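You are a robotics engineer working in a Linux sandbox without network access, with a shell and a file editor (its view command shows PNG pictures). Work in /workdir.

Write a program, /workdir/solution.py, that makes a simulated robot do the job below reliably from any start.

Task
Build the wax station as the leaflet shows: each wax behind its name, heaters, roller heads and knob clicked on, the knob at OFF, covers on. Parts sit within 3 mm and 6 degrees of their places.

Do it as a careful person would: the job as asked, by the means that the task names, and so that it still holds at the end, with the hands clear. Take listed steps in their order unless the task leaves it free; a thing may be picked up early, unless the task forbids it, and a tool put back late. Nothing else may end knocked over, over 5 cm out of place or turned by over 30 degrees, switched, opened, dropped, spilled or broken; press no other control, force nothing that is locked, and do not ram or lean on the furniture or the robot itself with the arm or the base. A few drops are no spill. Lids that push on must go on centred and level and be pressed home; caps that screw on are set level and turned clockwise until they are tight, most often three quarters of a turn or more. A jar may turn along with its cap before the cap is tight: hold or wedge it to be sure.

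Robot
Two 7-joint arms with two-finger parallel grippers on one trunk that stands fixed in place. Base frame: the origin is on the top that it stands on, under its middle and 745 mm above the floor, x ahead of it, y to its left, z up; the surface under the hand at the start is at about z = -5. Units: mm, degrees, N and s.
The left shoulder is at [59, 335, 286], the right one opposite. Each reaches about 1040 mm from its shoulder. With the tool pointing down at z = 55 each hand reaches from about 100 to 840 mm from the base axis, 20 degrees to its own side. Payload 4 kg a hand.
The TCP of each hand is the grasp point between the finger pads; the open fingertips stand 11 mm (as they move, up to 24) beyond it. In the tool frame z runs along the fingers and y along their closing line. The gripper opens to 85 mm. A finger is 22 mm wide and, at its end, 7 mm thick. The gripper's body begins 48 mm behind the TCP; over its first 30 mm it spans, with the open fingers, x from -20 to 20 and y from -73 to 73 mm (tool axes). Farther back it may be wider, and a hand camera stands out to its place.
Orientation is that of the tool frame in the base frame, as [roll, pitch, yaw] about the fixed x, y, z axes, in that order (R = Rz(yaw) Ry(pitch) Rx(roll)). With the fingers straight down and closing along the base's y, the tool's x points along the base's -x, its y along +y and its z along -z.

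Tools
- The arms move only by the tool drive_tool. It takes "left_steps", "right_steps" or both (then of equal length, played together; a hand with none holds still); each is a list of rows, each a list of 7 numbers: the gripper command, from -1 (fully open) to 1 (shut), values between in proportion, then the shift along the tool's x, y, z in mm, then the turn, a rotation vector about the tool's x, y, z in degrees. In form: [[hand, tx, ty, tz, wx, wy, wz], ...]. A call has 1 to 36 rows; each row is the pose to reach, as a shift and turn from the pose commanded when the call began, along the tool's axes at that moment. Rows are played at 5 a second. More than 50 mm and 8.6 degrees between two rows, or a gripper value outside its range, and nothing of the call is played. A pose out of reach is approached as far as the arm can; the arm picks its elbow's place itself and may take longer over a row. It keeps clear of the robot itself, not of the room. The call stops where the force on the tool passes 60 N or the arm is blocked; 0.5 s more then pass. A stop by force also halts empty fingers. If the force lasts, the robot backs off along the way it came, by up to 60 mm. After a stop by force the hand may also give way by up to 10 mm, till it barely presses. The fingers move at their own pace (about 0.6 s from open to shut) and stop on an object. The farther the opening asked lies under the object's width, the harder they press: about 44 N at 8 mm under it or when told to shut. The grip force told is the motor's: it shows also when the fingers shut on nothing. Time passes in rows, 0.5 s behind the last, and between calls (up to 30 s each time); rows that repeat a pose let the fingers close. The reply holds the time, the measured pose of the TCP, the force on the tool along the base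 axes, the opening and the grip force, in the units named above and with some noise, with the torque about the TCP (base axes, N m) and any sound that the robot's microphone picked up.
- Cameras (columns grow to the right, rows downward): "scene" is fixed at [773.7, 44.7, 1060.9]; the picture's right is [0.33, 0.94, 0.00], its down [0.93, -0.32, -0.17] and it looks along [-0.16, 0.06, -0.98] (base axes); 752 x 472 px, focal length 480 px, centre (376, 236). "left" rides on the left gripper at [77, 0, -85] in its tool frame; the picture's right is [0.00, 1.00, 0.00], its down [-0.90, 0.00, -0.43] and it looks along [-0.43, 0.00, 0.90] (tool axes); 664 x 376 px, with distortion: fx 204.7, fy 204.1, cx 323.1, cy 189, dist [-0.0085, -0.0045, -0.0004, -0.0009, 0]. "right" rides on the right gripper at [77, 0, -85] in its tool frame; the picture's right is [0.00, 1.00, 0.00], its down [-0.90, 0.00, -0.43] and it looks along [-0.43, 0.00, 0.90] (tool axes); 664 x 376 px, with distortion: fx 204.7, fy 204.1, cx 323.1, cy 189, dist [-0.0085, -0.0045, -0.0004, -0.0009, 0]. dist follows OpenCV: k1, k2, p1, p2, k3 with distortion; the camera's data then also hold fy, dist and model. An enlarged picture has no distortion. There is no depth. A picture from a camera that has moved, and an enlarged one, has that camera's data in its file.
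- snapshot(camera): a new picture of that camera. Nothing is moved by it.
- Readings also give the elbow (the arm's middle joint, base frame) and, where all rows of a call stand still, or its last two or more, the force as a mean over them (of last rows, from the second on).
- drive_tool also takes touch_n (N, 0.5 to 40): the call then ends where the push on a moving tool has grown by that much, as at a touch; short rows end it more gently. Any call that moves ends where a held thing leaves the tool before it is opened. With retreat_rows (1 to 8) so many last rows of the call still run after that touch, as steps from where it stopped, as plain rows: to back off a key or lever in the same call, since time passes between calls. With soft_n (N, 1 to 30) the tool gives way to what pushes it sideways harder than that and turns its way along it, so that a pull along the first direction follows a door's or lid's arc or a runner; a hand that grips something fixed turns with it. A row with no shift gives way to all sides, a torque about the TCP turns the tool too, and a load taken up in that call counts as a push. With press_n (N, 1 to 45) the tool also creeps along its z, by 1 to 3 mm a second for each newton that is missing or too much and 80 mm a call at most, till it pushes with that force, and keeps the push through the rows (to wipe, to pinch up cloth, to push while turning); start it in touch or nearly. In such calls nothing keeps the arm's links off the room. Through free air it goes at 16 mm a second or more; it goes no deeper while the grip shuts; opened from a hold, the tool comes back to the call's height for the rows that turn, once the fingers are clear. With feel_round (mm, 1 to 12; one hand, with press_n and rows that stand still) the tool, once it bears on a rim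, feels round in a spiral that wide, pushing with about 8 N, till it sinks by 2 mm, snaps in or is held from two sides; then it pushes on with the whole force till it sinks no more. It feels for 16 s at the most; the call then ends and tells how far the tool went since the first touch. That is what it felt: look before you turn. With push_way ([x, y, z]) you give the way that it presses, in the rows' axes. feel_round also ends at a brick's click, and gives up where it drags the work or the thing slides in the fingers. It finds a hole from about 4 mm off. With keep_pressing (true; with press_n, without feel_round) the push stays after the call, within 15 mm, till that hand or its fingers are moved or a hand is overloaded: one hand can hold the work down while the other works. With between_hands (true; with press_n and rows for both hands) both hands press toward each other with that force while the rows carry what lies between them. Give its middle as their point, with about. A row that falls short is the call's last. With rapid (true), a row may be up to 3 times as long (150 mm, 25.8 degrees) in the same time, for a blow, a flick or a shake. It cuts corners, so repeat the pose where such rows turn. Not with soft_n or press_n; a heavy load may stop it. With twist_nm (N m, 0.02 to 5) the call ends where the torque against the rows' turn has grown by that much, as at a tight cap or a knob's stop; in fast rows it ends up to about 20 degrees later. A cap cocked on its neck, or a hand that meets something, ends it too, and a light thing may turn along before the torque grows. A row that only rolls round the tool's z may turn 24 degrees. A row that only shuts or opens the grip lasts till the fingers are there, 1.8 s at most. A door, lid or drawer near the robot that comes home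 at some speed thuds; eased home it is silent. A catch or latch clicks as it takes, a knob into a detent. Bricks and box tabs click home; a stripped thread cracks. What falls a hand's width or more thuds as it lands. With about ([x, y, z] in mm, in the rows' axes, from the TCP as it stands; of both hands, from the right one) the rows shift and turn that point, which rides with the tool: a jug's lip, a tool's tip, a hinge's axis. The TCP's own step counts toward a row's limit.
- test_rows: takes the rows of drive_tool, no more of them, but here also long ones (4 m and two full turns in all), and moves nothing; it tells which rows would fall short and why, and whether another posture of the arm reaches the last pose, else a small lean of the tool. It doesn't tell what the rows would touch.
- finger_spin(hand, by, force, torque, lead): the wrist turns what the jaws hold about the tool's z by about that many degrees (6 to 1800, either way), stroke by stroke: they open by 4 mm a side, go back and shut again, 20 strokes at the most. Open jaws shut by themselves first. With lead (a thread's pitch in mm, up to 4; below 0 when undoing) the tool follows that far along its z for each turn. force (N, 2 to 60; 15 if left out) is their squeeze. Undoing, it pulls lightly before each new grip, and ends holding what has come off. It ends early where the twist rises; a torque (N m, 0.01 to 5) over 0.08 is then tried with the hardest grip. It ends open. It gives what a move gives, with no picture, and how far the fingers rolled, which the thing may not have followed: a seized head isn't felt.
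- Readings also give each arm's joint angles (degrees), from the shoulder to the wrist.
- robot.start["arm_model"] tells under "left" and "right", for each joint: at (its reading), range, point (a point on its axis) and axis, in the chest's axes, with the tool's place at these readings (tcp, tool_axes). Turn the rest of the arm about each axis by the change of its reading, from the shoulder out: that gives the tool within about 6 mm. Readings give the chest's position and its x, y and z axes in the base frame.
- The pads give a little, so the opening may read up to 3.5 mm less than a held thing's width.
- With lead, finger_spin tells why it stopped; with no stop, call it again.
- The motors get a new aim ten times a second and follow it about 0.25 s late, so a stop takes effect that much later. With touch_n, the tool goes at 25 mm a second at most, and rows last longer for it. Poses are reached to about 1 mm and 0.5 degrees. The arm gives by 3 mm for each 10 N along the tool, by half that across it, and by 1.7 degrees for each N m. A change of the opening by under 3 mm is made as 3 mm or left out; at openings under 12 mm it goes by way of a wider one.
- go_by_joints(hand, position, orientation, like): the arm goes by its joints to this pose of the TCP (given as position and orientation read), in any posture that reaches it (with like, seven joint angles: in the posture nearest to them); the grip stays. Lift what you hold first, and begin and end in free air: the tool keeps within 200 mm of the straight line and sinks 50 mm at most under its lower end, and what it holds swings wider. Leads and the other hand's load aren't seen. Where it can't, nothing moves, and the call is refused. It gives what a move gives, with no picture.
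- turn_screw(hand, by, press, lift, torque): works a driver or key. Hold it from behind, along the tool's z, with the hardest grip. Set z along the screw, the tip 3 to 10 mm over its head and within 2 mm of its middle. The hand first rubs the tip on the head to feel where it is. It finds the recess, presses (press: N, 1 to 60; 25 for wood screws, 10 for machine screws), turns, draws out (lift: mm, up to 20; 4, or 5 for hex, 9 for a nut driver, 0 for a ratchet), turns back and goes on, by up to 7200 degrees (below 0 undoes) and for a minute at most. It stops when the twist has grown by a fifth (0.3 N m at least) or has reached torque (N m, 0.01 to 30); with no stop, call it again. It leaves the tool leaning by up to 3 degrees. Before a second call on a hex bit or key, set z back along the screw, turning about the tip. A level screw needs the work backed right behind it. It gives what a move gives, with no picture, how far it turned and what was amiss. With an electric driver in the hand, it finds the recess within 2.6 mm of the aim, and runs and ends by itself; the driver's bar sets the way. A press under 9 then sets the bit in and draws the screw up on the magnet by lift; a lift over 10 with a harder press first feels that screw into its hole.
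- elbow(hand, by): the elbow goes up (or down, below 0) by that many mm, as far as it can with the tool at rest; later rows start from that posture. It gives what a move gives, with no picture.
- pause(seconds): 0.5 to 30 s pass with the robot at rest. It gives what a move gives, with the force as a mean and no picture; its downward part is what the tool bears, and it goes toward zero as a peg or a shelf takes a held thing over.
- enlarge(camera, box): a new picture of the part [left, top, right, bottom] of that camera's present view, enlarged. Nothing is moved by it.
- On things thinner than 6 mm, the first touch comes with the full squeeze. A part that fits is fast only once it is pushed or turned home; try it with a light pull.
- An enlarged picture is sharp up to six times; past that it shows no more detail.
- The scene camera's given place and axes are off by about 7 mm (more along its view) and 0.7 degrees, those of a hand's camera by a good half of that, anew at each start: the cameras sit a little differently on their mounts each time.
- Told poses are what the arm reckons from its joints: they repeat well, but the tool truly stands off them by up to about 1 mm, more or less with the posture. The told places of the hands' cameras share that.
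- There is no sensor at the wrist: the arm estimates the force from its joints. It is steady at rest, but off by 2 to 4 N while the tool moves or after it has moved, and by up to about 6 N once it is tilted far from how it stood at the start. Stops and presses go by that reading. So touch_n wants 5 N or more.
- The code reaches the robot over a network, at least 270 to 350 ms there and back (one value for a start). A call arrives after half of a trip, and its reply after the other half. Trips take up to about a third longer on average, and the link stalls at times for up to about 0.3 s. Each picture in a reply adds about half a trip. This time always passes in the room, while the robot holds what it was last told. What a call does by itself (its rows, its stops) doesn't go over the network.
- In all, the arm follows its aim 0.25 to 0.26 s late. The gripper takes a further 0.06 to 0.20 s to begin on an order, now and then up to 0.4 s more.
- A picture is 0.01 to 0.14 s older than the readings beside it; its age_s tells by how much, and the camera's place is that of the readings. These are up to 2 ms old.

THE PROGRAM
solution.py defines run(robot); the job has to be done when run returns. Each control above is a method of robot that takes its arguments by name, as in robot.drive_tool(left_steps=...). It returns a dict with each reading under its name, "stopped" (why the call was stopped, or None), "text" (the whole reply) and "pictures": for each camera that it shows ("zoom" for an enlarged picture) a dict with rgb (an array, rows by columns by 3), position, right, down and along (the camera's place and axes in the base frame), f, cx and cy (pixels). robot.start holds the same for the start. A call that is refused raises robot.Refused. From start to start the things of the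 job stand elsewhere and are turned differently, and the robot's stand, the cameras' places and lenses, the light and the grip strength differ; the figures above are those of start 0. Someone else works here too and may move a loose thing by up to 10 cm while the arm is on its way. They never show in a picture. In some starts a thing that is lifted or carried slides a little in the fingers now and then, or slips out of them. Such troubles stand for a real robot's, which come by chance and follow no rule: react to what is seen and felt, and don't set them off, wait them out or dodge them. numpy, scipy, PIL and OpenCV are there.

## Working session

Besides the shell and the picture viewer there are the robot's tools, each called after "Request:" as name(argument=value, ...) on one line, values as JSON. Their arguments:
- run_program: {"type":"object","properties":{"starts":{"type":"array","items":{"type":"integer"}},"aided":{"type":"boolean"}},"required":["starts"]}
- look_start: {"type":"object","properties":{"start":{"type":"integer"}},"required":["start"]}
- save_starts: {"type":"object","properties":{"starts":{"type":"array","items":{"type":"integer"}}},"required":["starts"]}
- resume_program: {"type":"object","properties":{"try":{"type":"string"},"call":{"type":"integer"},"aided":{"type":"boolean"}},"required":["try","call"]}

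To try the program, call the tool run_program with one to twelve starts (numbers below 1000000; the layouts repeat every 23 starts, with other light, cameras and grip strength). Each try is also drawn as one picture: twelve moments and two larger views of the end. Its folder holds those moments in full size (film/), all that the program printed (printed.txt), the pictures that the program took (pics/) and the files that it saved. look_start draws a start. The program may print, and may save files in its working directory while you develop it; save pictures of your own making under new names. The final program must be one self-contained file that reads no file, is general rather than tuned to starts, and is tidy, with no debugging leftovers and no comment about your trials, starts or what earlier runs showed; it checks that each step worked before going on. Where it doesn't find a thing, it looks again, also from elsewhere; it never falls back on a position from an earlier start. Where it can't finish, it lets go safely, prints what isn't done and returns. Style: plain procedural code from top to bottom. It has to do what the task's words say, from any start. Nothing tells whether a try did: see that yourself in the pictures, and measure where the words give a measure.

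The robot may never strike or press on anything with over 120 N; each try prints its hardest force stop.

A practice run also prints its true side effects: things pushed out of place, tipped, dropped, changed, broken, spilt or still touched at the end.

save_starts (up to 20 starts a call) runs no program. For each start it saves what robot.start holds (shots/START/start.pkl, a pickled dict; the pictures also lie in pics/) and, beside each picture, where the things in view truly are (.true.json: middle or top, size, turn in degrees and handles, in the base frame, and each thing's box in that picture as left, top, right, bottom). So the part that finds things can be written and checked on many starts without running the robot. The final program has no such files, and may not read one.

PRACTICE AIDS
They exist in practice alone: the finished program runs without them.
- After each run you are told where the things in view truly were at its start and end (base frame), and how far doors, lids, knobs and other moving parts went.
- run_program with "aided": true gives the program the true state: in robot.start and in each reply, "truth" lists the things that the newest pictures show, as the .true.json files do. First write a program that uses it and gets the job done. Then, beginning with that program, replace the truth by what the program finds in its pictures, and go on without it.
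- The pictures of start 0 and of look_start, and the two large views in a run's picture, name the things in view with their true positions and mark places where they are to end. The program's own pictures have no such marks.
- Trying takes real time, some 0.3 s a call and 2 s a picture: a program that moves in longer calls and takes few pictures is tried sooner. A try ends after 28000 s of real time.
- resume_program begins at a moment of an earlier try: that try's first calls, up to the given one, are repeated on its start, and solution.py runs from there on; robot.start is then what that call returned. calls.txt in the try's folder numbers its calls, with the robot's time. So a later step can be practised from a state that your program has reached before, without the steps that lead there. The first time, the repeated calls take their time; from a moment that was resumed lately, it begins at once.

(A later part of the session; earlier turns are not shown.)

```bash
cd /workdir && cat src/65_paths.py src/70_room.py src/75_parts.py
```

```text
# ----------------------------------------------------------------------------------------------
# Ways through free air.
# ----------------------------------------------------------------------------------------------

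RESTS = dict(left=tool_at((300, 600, 330), 130), right=tool_at((300, -600, 330), -130))
TRAVEL_GAP, SLIDING_ROOM = 14.0, 10.0
CLOSE_STANCES = ((-60, 5, 26, 300), (-20, 32, 0, 300), (20, -12, 0, 300), (60, 5, -26, 300))
CLEAR_SIGHT = carry(turn([0, -10, 0]), Z)


def part_boxes(part, pose=None):
    return placed(part["pose"] if pose is None else pose, BOXES[part["kind"]])


def things(job, *left_out):
    """The boxes of the dock and of the parts that stand or lie about."""
    return joined([part_boxes(part) for part in job["parts"]
                   if part["state"] in ("loose", "set") and not any(part is other for other in left_out)])


def obstacles(job, hand, *left_out):
    other = OTHER[hand]
    return joined([things(job, *left_out), *job["room"].values(), job["unseen"], TRUNK,
                   placed(RESTS[other], hand_boxes(FULL_OPENING)), arm_boxes(*posture(other, RESTS[other])[1])])


def moving_boxes(job, hand):
    held = job["held"][hand]
    if held:
        return joined([hand_boxes(round(opening_of(job, hand))), part_boxes(held["part"], held["in_tool"])])
    return joined([hand_boxes(round(width)) for width in {round(opening_of(job, hand)), round(job["opening"][hand])}])


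def taut(heights):
    """The heights of a string drawn tight over these."""
    result = np.array(heights, float)
    for i, j in itertools.combinations(range(len(heights)), 2):
        result[i:j + 1] = np.maximum(result[i:j + 1], np.linspace(heights[i], heights[j], j - i + 1))
    return result


def crossing(hand, start, goal, bulge, moving, fixed):
    """Poses from over the start to over the goal that clear the fixed boxes, or None if out of reach.

    Tall things that an end lies close to may be passed as closely.
    """
    at_ends = np.minimum(gaps(placed(start, moving), fixed), gaps(placed(goal, moving), fixed))
    tall = corners(fixed)[:, 2].reshape(-1, 8).max(1) > 280
    margins = np.where(tall, np.minimum(at_ends - 1, TRAVEL_GAP), TRAVEL_GAP)
    ends = np.array([np.r_[pose[:3, 3], np.hstack(lean_and_yaw(hand, pose))] for pose in (start, goal)])
    change = ends[1] - ends[0]
    count = int(max((norm(change[:2]) + norm(bulge)) / 16, norm(change[3:]) / 8)) + 2
    poses = []
    for t in np.linspace(0, 1, count):
        mix = ends[0] + t * change
        pose = tool_at(mix[:3] + bulge * np.sin(np.pi * t), mix[6], mix[3:6])
        while pose[2, 3] < 480 and (lack := (margins - gaps(placed(pose, moving), fixed)).max()) > 0:
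            pose[2, 3] += max(lack, 5)
        poses.append(pose)
    poses = np.array(poses)
    poses[:, 2, 3] = taut(poses[:, 2, 3])
    if poses[:, 2, 3].max() < 480 and all(posture(hand, pose)[0] > 0 for pose in poses[1:]):
        return list(poses)
    return None


def route(job, hand, goal):
    """Poses from over the hand to over the goal; straight if that is in reach and low enough, else in a bow.

    A part is not carried out past the table's edge if there is another way.
    """
    start, moving = job["aim"][hand], moving_boxes(job, hand)
    fixed = placed(np.eye(4), obstacles(job, hand), SLIDING_ROOM if job["held"][hand] else 0)
    out = ((start[:3, 3] + goal[:3, 3]) / 2 - SHOULDERS[hand]) * (1, 1, 0)
    best, least = None, np.inf
    for bow, way in [(0, 0), *itertools.product((50, 100, 170), (0, 180, 90, -90))]:
        if bow >= least:
            break
        poses = crossing(hand, start, goal, carry(turn(way * Z), bow * out / norm(out)), moving, fixed)
        if poses:
            places = np.array(poses)[:, :3, 3]
            cost = bow + places[:, 2].max() - places[[0, -1], 2].max()
            if job["held"][hand]:
                cost += 10 * max(0, -140 - carry(inv(job["table"]), places)[:, 1].min())
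            if cost < least:
                best, least = poses, cost
    if best is None:
        raise RuntimeError(f"the {hand} hand finds no free way")
    return best


def is_at(job, hand, goal, within=4.0):
    return norm(step_between(goal, tool_of(job, hand)) * (1, 1, 1, 2, 2, 2)) < within


def go_to(job, hand, goal):
    """Goes up, across and down."""
    pace = 0.8 if job["held"][hand] else 1.0
    for _ in range(3):
        poses = route(job, hand, goal)
        bearings = [heading(carry(pose, -WRIST_TO_TCP * Z) - SHOULDERS[hand]) for pose in poses]
        rows = rows_along([job["aim"][hand], poses[0]], pace)
        for stretch in np.array_split(poses, 1 + np.ptp(bearings) // 60):
            drive(job, hand, rows + rows_along([rows[-1], *stretch], pace))
            raise_elbow(job, hand)
            rows = [job["aim"][hand]]
        if not is_at(job, hand, goal, 2):
            glide(job, hand, goal, pace)
        if is_at(job, hand, goal):
            return
    raise RuntimeError(f"the {hand} hand did not get where it was sent")


def rest(job, hand):
    if not is_at(job, hand, RESTS[hand], 20):
        go_to(job, hand, RESTS[hand])


def clear_the_view(job):
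    """Lifts both hands, turns their last joints away from their limits, and sends them to rest."""
    for hand in HANDS:
        model, tool = job["robot"].start["arm_model"][hand], job["aim"][hand]
        raised = shift(0, 0, max(0, RESTS[hand][2, 3] - tool[2, 3])) @ tool
        unwind = -0.5 * model["at"][6] * np.array(model["axis"][6]) @ tool[:3, :3]
        drive(job, hand, rows_along([tool, raised, raised @ turn(unwind)]))
        raise_elbow(job, hand)
        rest(job, hand)


def travel(job, hand, goal):
    """One hand works at a time: the other makes way first."""
    rest(job, OTHER[hand])
    go_to(job, hand, goal)


def nearer_hand(point):
    return min(HANDS, key=lambda hand: abs(norm((point - SHOULDERS[hand])[:2]) - 380))


def viewpoint(job, hand, point, spin, outward, sideways, distance):
    """A free tool pose whose camera looks at the point; the angles count from the line shoulder to point."""
    bearing = heading(point - SHOULDERS[hand])
    moving, fixed = moving_boxes(job, hand), obstacles(job, hand)
    for more_lean, farther in sorted(itertools.product(range(-40, 60, 8), (0, 50, 100, 150, -60)),
                                     key=lambda change: abs(change[0]) + abs(change[1]) / 6):
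        tool = tool_at((0, 0, 0), bearing + 180 + spin, carry(turn([0, 0, bearing]), (sideways, -outward - more_lean, 0)))
        tool[:3, 3] = point - carry(tool, CAMERA_MOUNT[:3, 3] + CLEAR_SIGHT * (distance + farther))
        if posture(hand, tool)[0] > 12 and tool[2, 3] < 420 and least_gap(placed(tool, moving), fixed) > TRAVEL_GAP:
            return tool
    return None


def look_round(job, hand, point, radius, stances):
    """Views of the point from each stance that the hand can take."""
    views = []
    job["opening"][hand] = FULL_OPENING
    tools = [tool for stance in stances if (tool := viewpoint(job, hand, point, *stance)) is not None]
    if tools and norm(turn_of(inv(job["aim"][hand]) @ tools[-1])) < norm(turn_of(inv(job["aim"][hand]) @ tools[0])):
        tools.reverse()
    for tool in tools:
        travel(job, hand, tool)
        views.append(look(job, hand, point, radius))
    return views


# ----------------------------------------------------------------------------------------------
# Finding the dock, truing the cameras on it, and finding what stands round it.
# ----------------------------------------------------------------------------------------------

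TRUING_STANCES = ((-95, 0, 0, 270), (-50, 10, 22, 380), (0, 32, 0, 290), (50, 10, -22, 380), (95, 0, 0, 270))


def find_dock(view):
    """The dock in an overview, sought round each blue patch that may be one of its labels."""
    _, _, sizes, middles = cv2.connectedComponentsWithStats(np.uint8(colour_distances(view, "azure") < 2))
    seeds = on_level(view, middles[1:][sizes[1:, cv2.CC_STAT_AREA] > 30], DOCK_HEIGHT)
    best = None, 0.0
    for seed, yaw in itertools.product(seeds[norm(seeds, axis=1) < 1000], range(0, 360, 3)):
        pose = shift(seed) @ turn([0, 0, yaw]) @ shift(0, -LABEL_Y, 0)
        moves = (grid((4, 4, 0), (4, 4, 1)) + np.outer(POCKETS, X)[:, None]).reshape(-1, 3) @ pose[:3, :3].T
        scores = edge_scores([view], SHAPES["dock"], pose, moves, 3, least=1200)
        if scores.max() > best[1]:
            best = shift(moves[scores.argmax()]) @ pose, scores.max()
    return best


def read_labels(dock, views):
    """The waxes' names from pocket to pocket, as the colours of the dock's labels tell them."""
    def votes(wax, x):
        return colour_votes(views, wax, carry(dock["pose"], ring(48, 12, 4, 0.4, x, LABEL_Y)), 1)[0].sum()

    return max(itertools.permutations(WAXES), key=lambda order: sum(map(votes, order, POCKETS)))


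def true_camera(job, camera, views, doubt):
    """Reckons from its views of the dock how the camera really sits, and where the dock is.

    Doubt is how far off, in mm, the dock's known place may be. Tells whether the views sufficed.
    """
    dock, shape, seen = job["dock"], SHAPES["dock"], []
    for view in views:
        guess = search([view], shape, dock["pose"], (36, 36, 24), 3, 4)[0]
        guess = search([view], shape, guess, (5, 5, 9), 1.5, 1.5)[0]
        pose, share = fit([view], shape, guess, (4, 4, 6, 0.7, 0.7, 1), 2, slack=0.01)
        if share > 0.55:
            match = match_edges(view, shape, pose, 0.6, NO_BOXES)
            trusted = (np.abs(edge_misses(view, match, pose)) < 0.5) & (match["own"][:, 2] > 0)
            seen.append((view, match, np.sqrt(match["sure"] * match["length"] * trusted / 10) / 0.1))
    if len(seen) < (1 if camera == "scene" else 3):
        return False
    mount = (8, 8, 16, 0.7, 0.7, 0.7) if camera == "scene" else (4, 4, 7, 0.4, 0.4, 0.4)
    place = np.minimum(doubt * np.repeat((1, 0.1), 3), (20, 20, 20, 0.3, 0.3, 3))
    spreads = np.r_[place, mount, np.tile(np.repeat((0.25, 0.05), 3), len(seen))]

    def misses(steps):
        pose, rows = nudged(dock["pose"], steps[:6]), [steps / spreads]
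        for (view, match, weight), jitter in zip(seen, steps[12:].reshape(-1, 6)):
            moved = dict(view, pose=nudged(nudged(view["told"], steps[6:12]), jitter))
            rows.append(edge_misses(moved, match, pose) * weight)
        return np.concatenate(rows)

    steps = least_squares(misses, np.zeros(len(spreads)), x_scale=spreads).x
    dock["pose"] = nudged(dock["pose"], steps[:6])
    job["correction"][camera] = nudged(np.eye(4), steps[6:12])
    for view in views:
        view["pose"] = view["told"] @ job["correction"][camera]
    return True


def cloth_boxes(views, table):
    """The teal cloth as a mound of columns that rise from its outline."""
    cells = grid((800, 320, 0), (20, 20, 1))
    votes, voters = colour_votes(views, "teal", carry(table, cells + 10 * Z), 2)
    covered = np.uint8((votes > 0.7 * voters).reshape(81, 33))
    heights = np.minimum(24 * (cv2.distanceTransform(covered, cv2.DIST_L2, 3).ravel() - 1.5), 60)
    return joined([box(cell - (10, 10, 0), cell + (10, 10, height), table)
                   for cell, height in zip(cells, heights) if height > 0])


def map_room(job, views):
    """Places the table, the mat, the leaflet, the towel tray and the cloth."""
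    ground = job["dock"]["pose"] @ shift(0, 0, -DOCK_HEIGHT - MAT_HEIGHT)
    table = job["table"] = search(views, SHAPES["mat"], ground, (130, 110, 0), 6, 6)[0]
    job["room"].update(table=box((-900, -400, -60), (900, 700, 0), table), mat=placed(table, BOXES["mat"]),
                       cloth=cloth_boxes(views, table))
    for name, side, reach in (("leaflet", (0, 250, 0), (240, 110, 0)), ("tray", (-590, 0, 0), (100, 90, 0))):
        near = best_views(views, carry(table, np.add(side, 60 * Z)), 3, NO_BOXES) + views[:1]
        pose = search(near, SHAPES[name], table @ shift(side), reach, 20, 10)[0]
        job["room"][name] = placed(search(near, SHAPES[name], pose, (12, 12, 0), 3, 3)[0], BOXES[name])


# ----------------------------------------------------------------------------------------------
# Finding the parts, however they stand or lie. A way of lying is given by what is up in the
# part's own frame.
# ----------------------------------------------------------------------------------------------

PAINT = dict(knob="white", heater="white", head="white", cover="purple")
PAINTED_POINTS = dict(knob=ring(10, 10, 0, 10), heater=ring(56, 30, 0, 42.5), wax=ring(44, 16, 0, 66),
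                      head=ring(30, 10, 0, 11), cover=ring(40, 18, 0, 61))
TOP_POINTS = dict(knob=ring(10, 10, 0, 18), heater=ring(57, 31, 0, 84), wax=ring(24, 6, 0, 111),
                  head=ring(30, 8, 0, 16), cover=ring(40, 18, 0, 61))
PAINT_WITHIN = dict(knob=1, heater=12, wax=6, head=1, cover=2)
SIDE_ANGLES = dict(knob=(90, 105), heater=(90,), wax=(76, 90, 104), head=(90, 128), cover=(90,))
SURE_SHARE, FAIR_SHARE = 0.8, 0.56


def unit(polar, azimuth):
    return carry(turn([0, 0, azimuth]) @ turn([0, polar, 0]), Z)


def ways_to_lie(kind):
    """Standing, then lying on a side or on its head, then leaning in any way."""
    resting = [unit(polar, 90) for polar in SIDE_ANGLES[kind]]
    resting += [X] * (kind != "knob") + [-Z] * (kind in ("knob", "heater", "cover"))
    leaning = [unit(polar, azimuth) for polar in np.arange(0, 181, 22.5)
               for azimuth in np.linspace(0, 180, 1 if kind == "knob" else 1 + int(7.5 * np.sin(np.radians(polar))), False)]
    return [Z], resting, leaning


def paint_of(part):
    return PAINT.get(part["kind"]) or part["name"].split()[0]


def middle_of(part, pose=None):
    return carry(part["pose"] if pose is None else pose, SIZES[part["kind"]][2] / 2 * Z)


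def tilt_of(pose):
    return angle_between(pose[:3, 2], Z)


def ground_level(job, points):
    return level_under(points, joined([job["room"]["table"], job["room"]["mat"]]))


def screens(job, *left_out):
    """What may hide a part."""
    return joined([things(job, *left_out), job["room"]["leaflet"][:1], job["room"]["tray"], TRUNK])


def proposals(views, part, up, spots, blockers, thorough):
    """Scored poses of the part, lying that way on those of the spots over which its colour shows."""
    kind, shape = part["kind"], SHAPES[part["kind"]]
    tipped = turn(swing_onto(up, Z)) @ shift(-PAINTED_POINTS[kind].mean(0))
    seeds = spots - carry(tipped, shape["edges"][0])[:, 2].min() * Z
    seeds = seeds[colour_votes(views, paint_of(part), seeds, PAINT_WITHIN[kind])[0] >= 2]
    votes, voters = colour_votes(views, paint_of(part), seeds, PAINT_WITHIN[kind],
                                 *((blockers, 1) if thorough else (placed(np.eye(4), blockers, PAINT_WITHIN[kind]), 2)))
    seeds = seeds[(votes >= 2) & (votes >= 0.6 * voters)]
    on_end = abs(up[2]) > 0.999
    yaws = [0] if on_end and kind == "knob" else range(0, 180 if on_end else 360, 8 if max(SIZES[kind]) > 80 else 12)
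    tiles = (seeds // (70, 70, 100)) @ (1, 100, 10000)
    for tile in np.unique(tiles):
        members = seeds[tiles == tile]
        middle = members.mean(0)
        near = best_views(views, middle, 3, NO_BOXES) if len(members) > 3 else []
        for yaw in yaws if near else []:
            pose = turn([0, 0, yaw]) @ tipped
            scores = []
            for view in near:
                scores.append(edge_scores([view], shape, shift(middle) @ pose, members - middle, 2.5))
                if np.mean(scores, 0).max() < 0.45:
                    break
            else:
                yield np.mean(scores, 0).max(), shift(members[np.mean(scores, 0).argmax()]) @ pose


def upright(job, views, part, pose, blockers):
    """A pose that is nearly upright, made exactly so; a knob is also turned as its pointer shows."""
    shape, pose = SHAPES[part["kind"]], levelled(pose, job["table"])
    if part["kind"] == "knob":
        yaws = np.arange(0, 360, 3)
        points = carry(pose, [[unit(90, yaw + 90) * radius + 20.3 * Z for radius in range(3, 11)] for yaw in yaws])
        colours = [sampled(view["rgb"], project(view, points)[0]).astype(float) for view in views]
        pose = pose @ turn([0, 0, yaws[sum((c[..., 0] - c[..., 1]).sum(1) for c in colours).argmax()]])
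    return fit(views, shape, pose, (3, 3, 0.7, 0.01, 0.01, 4), 1.5, blockers)


def examined(job, views, part, guess):
    """The merit, the share of edges found and the pose of the part near a rough guess."""
    kind, blockers = part["kind"], screens(job, part)
    near = best_views(views, middle_of(part, guess), 5, blockers)
    if len(near) < 2:
        return 0.0, 0.0, guess
    pose, share = fit(near, SHAPES[kind], guess, (10, 10, 10, 8, 8, 8), 5, blockers)
    if tilt_of(pose) < 6 or tilt_of(guess) < 1:
        level_pose, level_share = upright(job, near, part, pose, blockers)
        if level_share > share - 0.12:
            pose, share = level_pose, level_share
    if not -4.5 < least_gap(part_boxes(part, pose), joined([things(job, part), *job["room"].values()])) < 5:
        return 0.0, 0.0, pose
    votes, voters = colour_votes(near, paint_of(part), carry(pose, PAINTED_POINTS[kind]), 1, blockers)
    painted = votes.sum() / max(voters.sum(), 1)
    return share + 0.2 * painted + 0.04 * (tilt_of(pose) < 1), share * min(1, 0.5 + painted), pose


def best_reading(job, views, part, guesses):
    """The best of the guesses and of their upside-down twins."""
    over = shift(0, 0, SIZES[part["kind"]][2] - 8 * (part["kind"] == "wax")) @ turn([180, 0, 0])
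    results = []
    for guess in guesses:
        results.append(examined(job, views, part, guess))
        results.append(examined(job, views, part, (results[-1][2] if results[-1][1] > 0.4 else guess) @ over))
    return max(results, key=lambda result: result[0], default=(0.0, 0.0, None))


def ranked(scored_poses):
    return [pose for _, pose in sorted(scored_poses, key=lambda one: -one[0])]


def recognise(job, views, wanted, way, spots, thorough):
    """Places as many of the wanted, alike parts as the views show lying in that way."""
    model, blockers = wanted[0], screens(job)
    ways = ways_to_lie(model["kind"])
    poses = ranked(one for up in ways[way] for one in proposals(views, model, up, spots, blockers, thorough))
    failures = 0
    while wanted and poses and failures < 2 + 3 * way + len(wanted):
        guess = poses[0]
        merit, share, pose = best_reading(job, views, model, [guess])
        if 0.45 < share < SURE_SHARE:
            close = spots[norm((spots - middle_of(model, pose))[:, :2], axis=1) < 40]
            rivals = [ranked(proposals(views, model, up, close, blockers, True))[:1] for up in ways[0] + ways[1]]
            merit, share, pose = max((merit, share, pose), best_reading(job, views, model, sum(rivals, [])),
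                                     key=lambda result: result[0])
        DEBUG(model["name"], way, middle_of(model, pose), tilt_of(pose), merit, share)
        if share > FAIR_SHARE:
            part = min(wanted, key=lambda one: norm(one["pose"][:3, 3] - pose[:3, 3]))
            part.update(state="loose", pose=pose)
            wanted = [one for one in wanted if one is not part]
            poses = [one for one in poses if least_gap(part_boxes(part), part_boxes(part, one)) > -6]
        else:
            failures += 1
            poses = [one for one in poses if norm(middle_of(model, one) - middle_of(model, guess)) > 12
                     or np.abs(np.diag(one[:3, :3].T @ guess[:3, :3])).min() < 0.9]


def lost_parts(job):
    return [part for part in job["parts"] if part["state"] == "lost"]


def find_parts(job, views, area, thorough):
    """Places the lost parts that the views show over the area's points, the plain cases first."""
    floor = np.c_[area[:, :2], ground_level(job, area)]
    tops = np.c_[area[:, :2], level_under(area, placed(np.eye(4), things(job), (8, 8, 0)))]
    tops = tops[np.isfinite(tops[:, 2])]
    for way in range(3 if thorough else 2):
        for name in dict.fromkeys(part["name"] for part in lost_parts(job)):
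            wanted = [part for part in lost_parts(job) if part["name"] == name]
            recognise(job, views, wanted, way, np.r_[floor, tops] if thorough else floor, thorough)
```

```bash
cd /workdir && cat src/80_grasps.py src/90_run.py
```

```text
# ----------------------------------------------------------------------------------------------
# Choosing a hand and a grasp, and a spot to stand a part on when it cannot be fitted as it lies.
# ----------------------------------------------------------------------------------------------

GRIP_HEIGHTS = dict(knob=(10,), heater=(64, 46), wax=(94, 74, 55), head=(9,), cover=(44, 31))
BITES = dict(knob=(14, 18, 12), heater=(30, 24, 18), wax=(28, 23, 19, 15), head=(20, 18, 16, 14), cover=(28, 22, 17))
HOVER = 70.0
SIDES = (Y, -Y, X, -X)
MOST_LEAN, MOST_FITTING_LEAN = 62.0, 32.0


@functools.lru_cache(None)
def grasps(kind):
    """Tool poses in the part's frame. The bite is how far the fingers reach over the part."""
    length, width, height = SIZES[kind]
    result = []
    for yaw, pitch, level, (rank, bite) in itertools.product(
            range(0, 360, 30 if kind == "knob" else 90), sorted({*range(-180, 180, 15), -22, 22, -8, 8}),
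            GRIP_HEIGHTS[kind], enumerate(BITES[kind])):
        span, beside = (length, width) if yaw % 180 else (width, length)
        back = unit(pitch, 0)
        surface = min(beside / 2 / (abs(back[0]) + 1e-9), (height - level if back[2] > 0 else level) / (abs(back[2]) + 1e-9))
        pose = (shift(0, 0, level) @ turn([0, 0, yaw]) @ turn([0, pitch, 0]) @ FINGERS_DOWN
                @ shift(0, 0, bite - surface - fingertip(span)))
        if (pitch % 180 or level == GRIP_HEIGHTS[kind][0]) and least_gap(placed(pose, hand_boxes(span)[2:]), BOXES[kind]) > 1:
            result.append(dict(pose=pose, span=span, bite=bite, cost=7 * rank + 25 * (span > width)))
    return result


def reach_cost(hand, tool, rise, most_lean):
    """The cost of coming to this tool pose along the fingers and of rising from it."""
    lean = angle_between(tool[:3, 2], -Z)
    if lean > most_lean:
        return np.inf
    spare = min(posture(hand, pose)[0] for pose in (tool, tool @ shift(0, 0, -HOVER), shift(0, 0, rise) @ tool))
    return 0.3 * lean + 0.01 * lean ** 2 + 1.5 * max(0, 22 - spare) if spare > 5 else np.inf


def finger_room(tool, span, fixed, ground):
    """The cost of crowding round this tool pose, and the widest handy opening that fits there."""
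    if least_gap(placed(tool, hand_boxes(span)), ground) > 1.4 and least_gap(placed(tool, hand_boxes(span)[4:]), ground) > 6:
        for play in (10, 7, 4.5, 3):
            opening = min(span + 2 * play, FULL_OPENING)
            swept = joined([placed(tool @ shift(0, 0, -back), hand_boxes(opening)) for back in (0, 20, 45, HOVER)]
                           + [placed(shift(0, 0, up) @ tool, hand_boxes(span)) for up in (0, 25)])
            gap = least_gap(swept, fixed)
            if gap > play / 3 + 0.5:
                return 3 * (10 - play) + 2 * max(0, 8 - gap), opening
            if gap < -play:
                break
    return np.inf, None


def surroundings(job, hand, part):
    """The boxes that the hand keeps well off, and those of the ground, which it may come close to."""
    ground = joined([job["room"]["table"], job["room"]["mat"]])
    fixed = obstacles(job, hand, part)
    return fixed[fixed[:, 3, 0] < 300], ground


def is_pinned(job, part):
    """Whether something lies over the part. What it is fitted on does not count."""
    others = screens(job, part)
    others = others[gaps(part_boxes(part), others) > -5]
    return any(least_gap(part_boxes(part, shift(0, 0, up) @ part["pose"]), others) < -4 for up in (12, 30, 60))


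def mishap_cost(part, tool):
    """A grasp that is much like one that went wrong costs more."""
    return 60 * sum(norm((tool - tried)[:3, 3]) < 20 and norm((tool - tried)[:3, :3]) < 0.6 for tried in part["tried"])


def pick_options(part, pose):
    """Hands and grasps that reach the part at this pose, with their costs."""
    options = []
    for hand in HANDS:
        stretch = 0.03 * norm((pose[:3, 3] - SHOULDERS[hand])[:2])
        for grasp in grasps(part["kind"]) if stretch < 30 else []:
            cost = grasp["cost"] + stretch + reach_cost(hand, pose @ grasp["pose"], 50, MOST_LEAN)
            if cost < np.inf:
                options.append(dict(cost=cost + mishap_cost(part, pose @ grasp["pose"]), hand=hand, grasp=grasp, start=pose))
    return options


def cheapest(job, part, plans, further_cost=lambda plan: 0):
    """The cheapest of the plans that leaves the fingers room at both of its ends."""
    around = {hand: surroundings(job, hand, part) for hand in HANDS}
    best, known = dict(cost=np.inf), {}
    for plan in sorted(plans, key=lambda one: one["cost"]):
        if plan["cost"] + 6 >= best["cost"]:
            break
        cost, openings = plan["cost"], []
        for pose in (plan["start"], plan["goal"]):
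            key = plan["hand"], id(plan["grasp"]), id(pose)
            if key not in known and cost < best["cost"] and pose is not None:
                known[key] = finger_room(pose @ plan["grasp"]["pose"], plan["grasp"]["span"], *around[plan["hand"]])
            crowding, opening = known.get(key, (0, None))
            cost += crowding
            openings.append(opening)
        if cost < best["cost"] and (cost := cost + further_cost(plan)) < best["cost"]:
            best = dict(plan, cost=cost, part=part, openings=openings)
    return best if best["cost"] < np.inf else None


def plan_fitting(job, part, pose, seat):
    """The best way to take the part from this pose straight to its seat, if there is one."""
    goals = [seat_pose(seat) @ turn([0, 0, yaw]) for yaw in ((0,) if part["kind"] == "knob" else (0, 180))]
    rise = ENTRIES[part["kind"]] + 35
    return cheapest(job, part, [
        dict(option, goal=goal,
             cost=option["cost"] + 1.5 * reach_cost(option["hand"], goal @ option["grasp"]["pose"], rise, MOST_FITTING_LEAN))
        for option in pick_options(part, pose) for goal in goals])


def free_places(job, part, ups, near):
    """Poses in which the part would rest on the mat with room round it, with their costs."""
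    spots = carry(job["table"], grid((350, 100, 0), (25, 25, 1)) + MAT_HEIGHT * Z)
    others = screens(job, part)
    room = gaps(others, joined([box(spot - (30, 30, 0), spot + (30, 30, 100)) for spot in spots]))
    costs = 0.05 * norm(spots - near, axis=1) + np.maximum(0, 30 - room)
    places = []
    for _ in range(9):
        spot, cost = spots[costs.argmin()], costs.min()
        costs[norm(spots - spot, axis=1) < 70] = np.inf
        for up, yaw in itertools.product(ups, range(0, 360, 30)):
            lying = turn([0, 0, yaw]) @ turn(swing_onto(up, Z)) @ shift(0, 0, -SIZES[part["kind"]][2] / 2)
            lift = -carry(lying, SHAPES[part["kind"]]["edges"][0])[:, 2].min()
            pose = job["table"] @ shift(carry(inv(job["table"]), spot) + lift * Z) @ lying
            overhang = np.abs(carry(inv(job["table"]), corners(part_boxes(part, pose))))[:, :2] - (388, 138)
            if overhang.max() < 0 and least_gap(part_boxes(part, pose), others) > 12:
                places.append((cost, pose))
    return places


def plan_standing(job, part, options, ups, further_cost):
    """The best way to set the part down on the mat with one of these sides up."""
    around = {hand: surroundings(job, hand, part) for hand in HANDS}
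    plans, verdicts = [], {}
    for up in ups:
        suited = [one for one in options if angle_between(one["grasp"]["pose"][:3, 2], -up) < MOST_LEAN]
        roomy = (one for one in sorted(suited, key=lambda one: one["cost"]) if one["start"] is None or finger_room(
            one["start"] @ one["grasp"]["pose"], one["grasp"]["span"], *around[one["hand"]])[1])
        for option, (cost, goal) in itertools.product(itertools.islice(roomy, 40), free_places(job, part, [up], part["pose"][:3, 3])):
            cost += option["cost"] + reach_cost(option["hand"], goal @ option["grasp"]["pose"], 60, MOST_LEAN)
            plans.append(dict(option, goal=goal, cost=cost))

    def verdict(plan):
        if id(plan["goal"]) not in verdicts:
            verdicts[id(plan["goal"])] = further_cost(plan["goal"])
        return verdicts[id(plan["goal"])]

    return cheapest(job, part, plans, verdict)


def plan_upright(job, part, seat):
    """Standing the part up where it can then be fitted from."""
    return plan_standing(job, part, pick_options(part, part["pose"]), [Z],
                         lambda pose: 0 if plan_fitting(job, part, pose, seat) else np.inf)


def plan_lying(job, part):
    """Laying the part down where it can then be stood up from."""
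    def further_cost(pose):
        for one in pick_options(part, pose):
            if one["cost"] < 105 and angle_between(one["grasp"]["pose"][:3, 2], -Z) < 46:
                if finger_room(pose @ one["grasp"]["pose"], one["grasp"]["span"], *surroundings(job, one["hand"], part))[0] < 8:
                    return 0
        return np.inf

    return plan_standing(job, part, pick_options(part, part["pose"]), SIDES, further_cost)


def plan_dragging(job, part):
    """Drawing a low part out of a tight corner, with the fingertips pressed on its top."""
    heights = corners(part_boxes(part))[:, 2]
    others = joined([things(job, part), *job["room"].values(), TRUNK])
    walls = screens(job, part)

    def gap(move, boxes):
        return least_gap(part_boxes(part, shift(move + 3 * Z) @ part["pose"]), boxes)

    moves = [unit(90, way) * length for way in range(0, 360, 15) for length in (30, 50, 75)]
    moves = [move for move in moves if gap(move, walls) > gap(0 * Z, walls) + 10
             and min(gap(move * share, others) for share in (0.25, 0.5, 0.75, 1)) > min(gap(0 * Z, others), 2) - 1
             and carry(inv(job["table"]), middle_of(part) + move)[1] > -130]
    if not moves or np.ptp(heights) > 55:
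        return None
    move = max(moves, key=lambda one: gap(one, walls))
    plans = []
    for hand, yaw, pitch in itertools.product(HANDS, range(0, 360, 15), (0, -15, 15, -30, 30)):
        tool = tool_at((*middle_of(part)[:2], heights.max()), yaw) @ turn(pitch * Y) @ shift(11 * np.sign(pitch), 0, -fingertip(0))
        cost = sum(reach_cost(hand, pose, 40, MOST_LEAN) for pose in (tool, shift(move) @ tool)) + mishap_cost(part, tool)
        plans.append(dict(cost=cost, hand=hand, grasp=dict(pose=inv(part["pose"]) @ tool, span=0),
                          start=part["pose"], goal=shift(move) @ part["pose"]))
    return cheapest(job, part, plans)


def plan_clearing(job, part):
    """Moving the nearest loose thing out of the part's way."""
    def distance(other, pose=None):
        return least_gap(part_boxes(part), part_boxes(other, pose))

    others = [other for other in job["parts"] if other["state"] == "loose" and other is not part]
    for other, ups in itertools.product(sorted(others, key=distance), ([Z], SIDES)):
        if distance(other) < 60 and not is_pinned(job, other):
            plan = plan_standing(job, other, pick_options(other, other["pose"]), ups,
                                 lambda pose: 0 if distance(other, pose) > 70 else np.inf)
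            if plan:
                return plan
    return None


# ----------------------------------------------------------------------------------------------
# The job.
# ----------------------------------------------------------------------------------------------

ZONES = ((-295, 0), (0, 0), (350, -50), (320, 170))
SURVEY_STANCES = ((-25, 12, 24, 400), (0, 5, 0, 400), (25, 12, -24, 400))
MOST_MOVES, MOST_TROUBLES = 40, 12


def new_job(robot):
    """All that the program knows. Until it has been looked over, the room up to some height counts as filled."""
    names = [f"{wax} wax" for wax in WAXES] + ["heater"] * 4 + ["cover"] * 4 + ["roller head"] * 4 + ["knob"]
    return dict(robot=robot, reading=robot.start, cameras=robot.start["pictures"], clicks=0,
                aim={hand: tool_pose(robot.start, hand) for hand in HANDS},
                opening=dict.fromkeys(HANDS, FULL_OPENING), held=dict.fromkeys(HANDS),
                correction=dict.fromkeys(("scene", *HANDS), np.eye(4)),
                room={}, unseen=box((-500, -1500, -50), (1500, 1500, 260)), steps=new_seats(None, WAXES),
                parts=[dict(name=name, kind=name.split()[-1], state="lost", pose=np.eye(4), doubted=0, tried=[]) for name in names])


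def new_seats(dock, labels):
    """The seats in the leaflet's order. Each lies at an offset from the part on an earlier one."""
    def seat(name, place, on, *offset):
        return dict(name=name, place=place, on=on, offset=shift(*offset), part=None, done=False)

    heaters = [seat("heater", wax, dict(part=dock), x, 0, 0.5) for wax, x in zip(labels, POCKETS)]
    waxes = [seat(f"{heater['place']} wax", heater["place"], heater, 0, 0, 11.5) for heater in heaters]
    heads = [seat("roller head", wax["place"], wax, 0, 0, 105) for wax in waxes]
    covers = [seat("cover", heater["place"], heater, 0, 0, 85) for heater in heaters]
    return [[seat("knob", "off", dict(part=dock), *SHAFT, 0.7)], heaters[::-1], waxes, heads[::-1], covers]


def overview(job):
    for hand in HANDS:
        rest(job, hand)
    body = joined([robot_boxes(job["reading"], hand) for hand in HANDS])
    return make_view(call(job, "snapshot", camera="scene")["pictures"]["scene"], job["correction"]["scene"], body)


def wide_views(job):
    """An overview, then one view after another from the hands high over the top."""
    yield overview(job)
    for point in np.array(list(itertools.product((550, 350), (0, 300, -300), [0]))):
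        yield from look_round(job, nearer_hand(point), point, 400, [(0, 10, 0, 480)])


def get_bearings(job):
    """Finds the dock and the room, trues all three cameras and reads the labels."""
    clear_the_view(job)
    pose = next((pose for pose, score in map(find_dock, wide_views(job)) if score > 0.6), None)
    if pose is None:
        raise RuntimeError("the dock is not to be seen")
    dock = job["dock"] = dict(name="dock", kind="dock", state="set", pose=pose)
    job["parts"].append(dock)
    map_room(job, [overview(job)])
    job["unseen"] = joined([box((-500, -1500, -50), (1500, 1500, 125)), placed(np.eye(4), job["room"]["leaflet"], 20)])
    for hand, doubt in zip(HANDS, (20, 0.7)):
        views = []
        for stances in (TRUING_STANCES, CLOSE_STANCES):
            views += look_round(job, hand, carry(dock["pose"], (18, -10, 0)), 150, stances)
            if true_camera(job, hand, views, doubt):
                break
        else:
            raise RuntimeError(f"the {hand} camera does not show the dock")
    job["steps"] = new_seats(dock, read_labels(dock, views))
    DEBUG([seat["place"] for seat in job["steps"][2]], dock["pose"][:3, 3], turn_of(dock["pose"]))
    rest(job, HANDS[-1])
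    true_camera(job, "scene", [look(job, "scene", dock["pose"][:3, 3], 170)], 0.01)
    map_room(job, [overview(job)])


def survey(job, thorough):
    """Looks over the whole top from several sides for the parts whose places are not known."""
    zones = [carry(job["table"], (x, y, MAT_HEIGHT)) for x, y in ZONES]
    views = [overview(job)] + [look(job, "scene", zone, 200) for zone in zones]
    for zone in sorted(zones, key=nearer_hand, reverse=True):
        views += look_round(job, nearer_hand(zone), zone, 190, CLOSE_STANCES if thorough else SURVEY_STANCES)
    map_room(job, views)
    area = carry(job["table"], grid((520, 300, 0), (4, 4, 1)) + (100, 100, 0))
    find_parts(job, views[1:], area, False)
    if thorough:
        find_parts(job, views[1:], area, True)


def find_on_seats(job, views, part):
    """A part that slipped out over a seat may have dropped onto it."""
    for seat in itertools.chain(*job["steps"]):
        if seat["part"] is None and seat["on"]["part"] is not None and seat["name"].endswith(part["kind"]):
            if norm((seat_pose(seat) - part["pose"])[:2, 3]) < 30 and seen_on(job, views, seat, part) is not None:
                part.update(state="loose", pose=seat_pose(seat))
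                if seat["name"] == part["name"]:
                    part["state"] = "set"
                    seat["part"] = part
                return


def seek(job):
    """Finds the lost parts again: round their last places first, then everywhere."""
    for part in lost_parts(job):
        if part["state"] == "lost" and part["pose"][:3, 3].any():
            last = np.clip(carry(inv(job["table"]), middle_of(part)), (-400, -150, 20), (520, 330, 60))
            last = carry(job["table"], last)
            views = look_round(job, nearer_hand(last), last, 150, CLOSE_STANCES) + [look(job, "scene", last, 200)]
            check_dock(job, views)
            for view in views:
                check_neighbours(job, view)
            find_on_seats(job, views[:-1], part)
            for thorough in (False, True):
                find_parts(job, views, last + grid((170, 170, 0), (4, 4, 1)), thorough)
    for thorough in (False, True):
        if lost_parts(job):
            survey(job, thorough)


def work_on(job, seats):
    """Fits one part on one of these seats or, if none lies ready, moves one so that it does."""
    first_seats = {seat["name"]: seat for seat in reversed(seats)}
    wanted = [part for part in job["parts"] if part["state"] == "loose" and part["name"] in first_seats]
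    pairs = [(part, first_seats[part["name"]]) for part in wanted if not is_pinned(job, part)]
    direct = [(plan, seat) for part, seat in pairs if (plan := plan_fitting(job, part, part["pose"], seat))]
    if direct:
        plan, seat = min(direct, key=lambda one: one[0]["cost"])
        DEBUG("PLAN fit", plan["part"]["name"], seat["place"], plan["hand"], plan["cost"], plan["openings"], plan["grasp"]["bite"], turn_of(plan["grasp"]["pose"] @ FINGERS_DOWN))
        pick_up(job, plan)
        fit_on(job, plan, seat)
        return
    plans = itertools.chain((plan_upright(job, part, seat) for part, seat in pairs),
                            (plan_lying(job, part) for part, _ in pairs),
                            (plan_dragging(job, part) for part, _ in pairs),
                            (plan_clearing(job, part) for part in wanted))
    plan = next(filter(None, plans), None)
    if plan is None:
        raise RuntimeError(f"no {seats[0]['name']} can be taken")
    DEBUG("PLAN move", plan["part"]["name"], plan["hand"], plan["cost"], plan["openings"], plan["grasp"].get("bite"), turn_of(plan["grasp"]["pose"] @ FINGERS_DOWN), step_between(job["dock"]["pose"], plan["goal"]))
    if plan["grasp"]["span"] == 0:
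        drag(job, plan)
    else:
        pick_up(job, plan)
        set_down(job, plan)


def recover(job):
    """Backs the hands off whatever they touch and sets down what they hold."""
    for hand in HANDS:
        ease_off(job, hand)
        held = job["held"][hand]
        if held:
            option = dict(cost=0, hand=hand, start=None, grasp=dict(held["grasp"], pose=inv(held["in_tool"])))
            plan = plan_standing(job, held["part"], [option], [Z, *SIDES], lambda pose: 0)
            if plan:
                set_down(job, plan)
            elif feel_along(job, hand, [shift(0, 0, -job["aim"][hand][2, 3]) @ job["aim"][hand]]):
                let_go(job, hand, held["grasp"]["span"] + 8, "lost")
                withdraw(job, hand)
        elif least_gap(placed(tool_of(job, hand), moving_boxes(job, hand)), obstacles(job, hand)) < TRAVEL_GAP:
            withdraw(job, hand, 45)


def fill(job, seats):
    """Works till each of these seats has its part."""
    troubles = 0
    for _ in range(MOST_MOVES):
        undone = [seat for seat in seats if not seat["done"] and seat["on"]["part"] is not None]
        if not undone or troubles == MOST_TROUBLES:
            return
        try:
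            recover(job)
            seek(job)
            if begun := [seat for seat in undone if seat["part"] is not None]:
                secure(job, begun[0])
            else:
                work_on(job, undone)
        except RuntimeError as trouble:
            print(f"Trying again, as {trouble}.")
            troubles += 1


def stand_clear(job):
    """Sets down what the hands still hold and takes them out of the way."""
    for _ in range(4):
        try:
            recover(job)
            for hand in HANDS:
                rest(job, hand)
            return
        except RuntimeError as trouble:
            print(f"Trying again, as {trouble}.")


def run(robot):
    job = new_job(robot)
    try:
        get_bearings(job)
        survey(job, False)
        job["unseen"] = NO_BOXES
        for seats in job["steps"]:
            fill(job, seats)
        covers = job["steps"][-1]
        for seat in covers:  # They only rest on the heaters, so each is checked once more at the end.
            seat["done"] = False
        fill(job, covers[::-1])
    except RuntimeError as trouble:
        print(f"Stopped, as {trouble}.")
    stand_clear(job)
    missing = [f"{seat['name']} at {seat['place'].upper()}" for seat in itertools.chain(*job["steps"]) if not seat["done"]]
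    print("Not done: " + ", ".join(missing) + "." if missing else "The wax station is built.")
```

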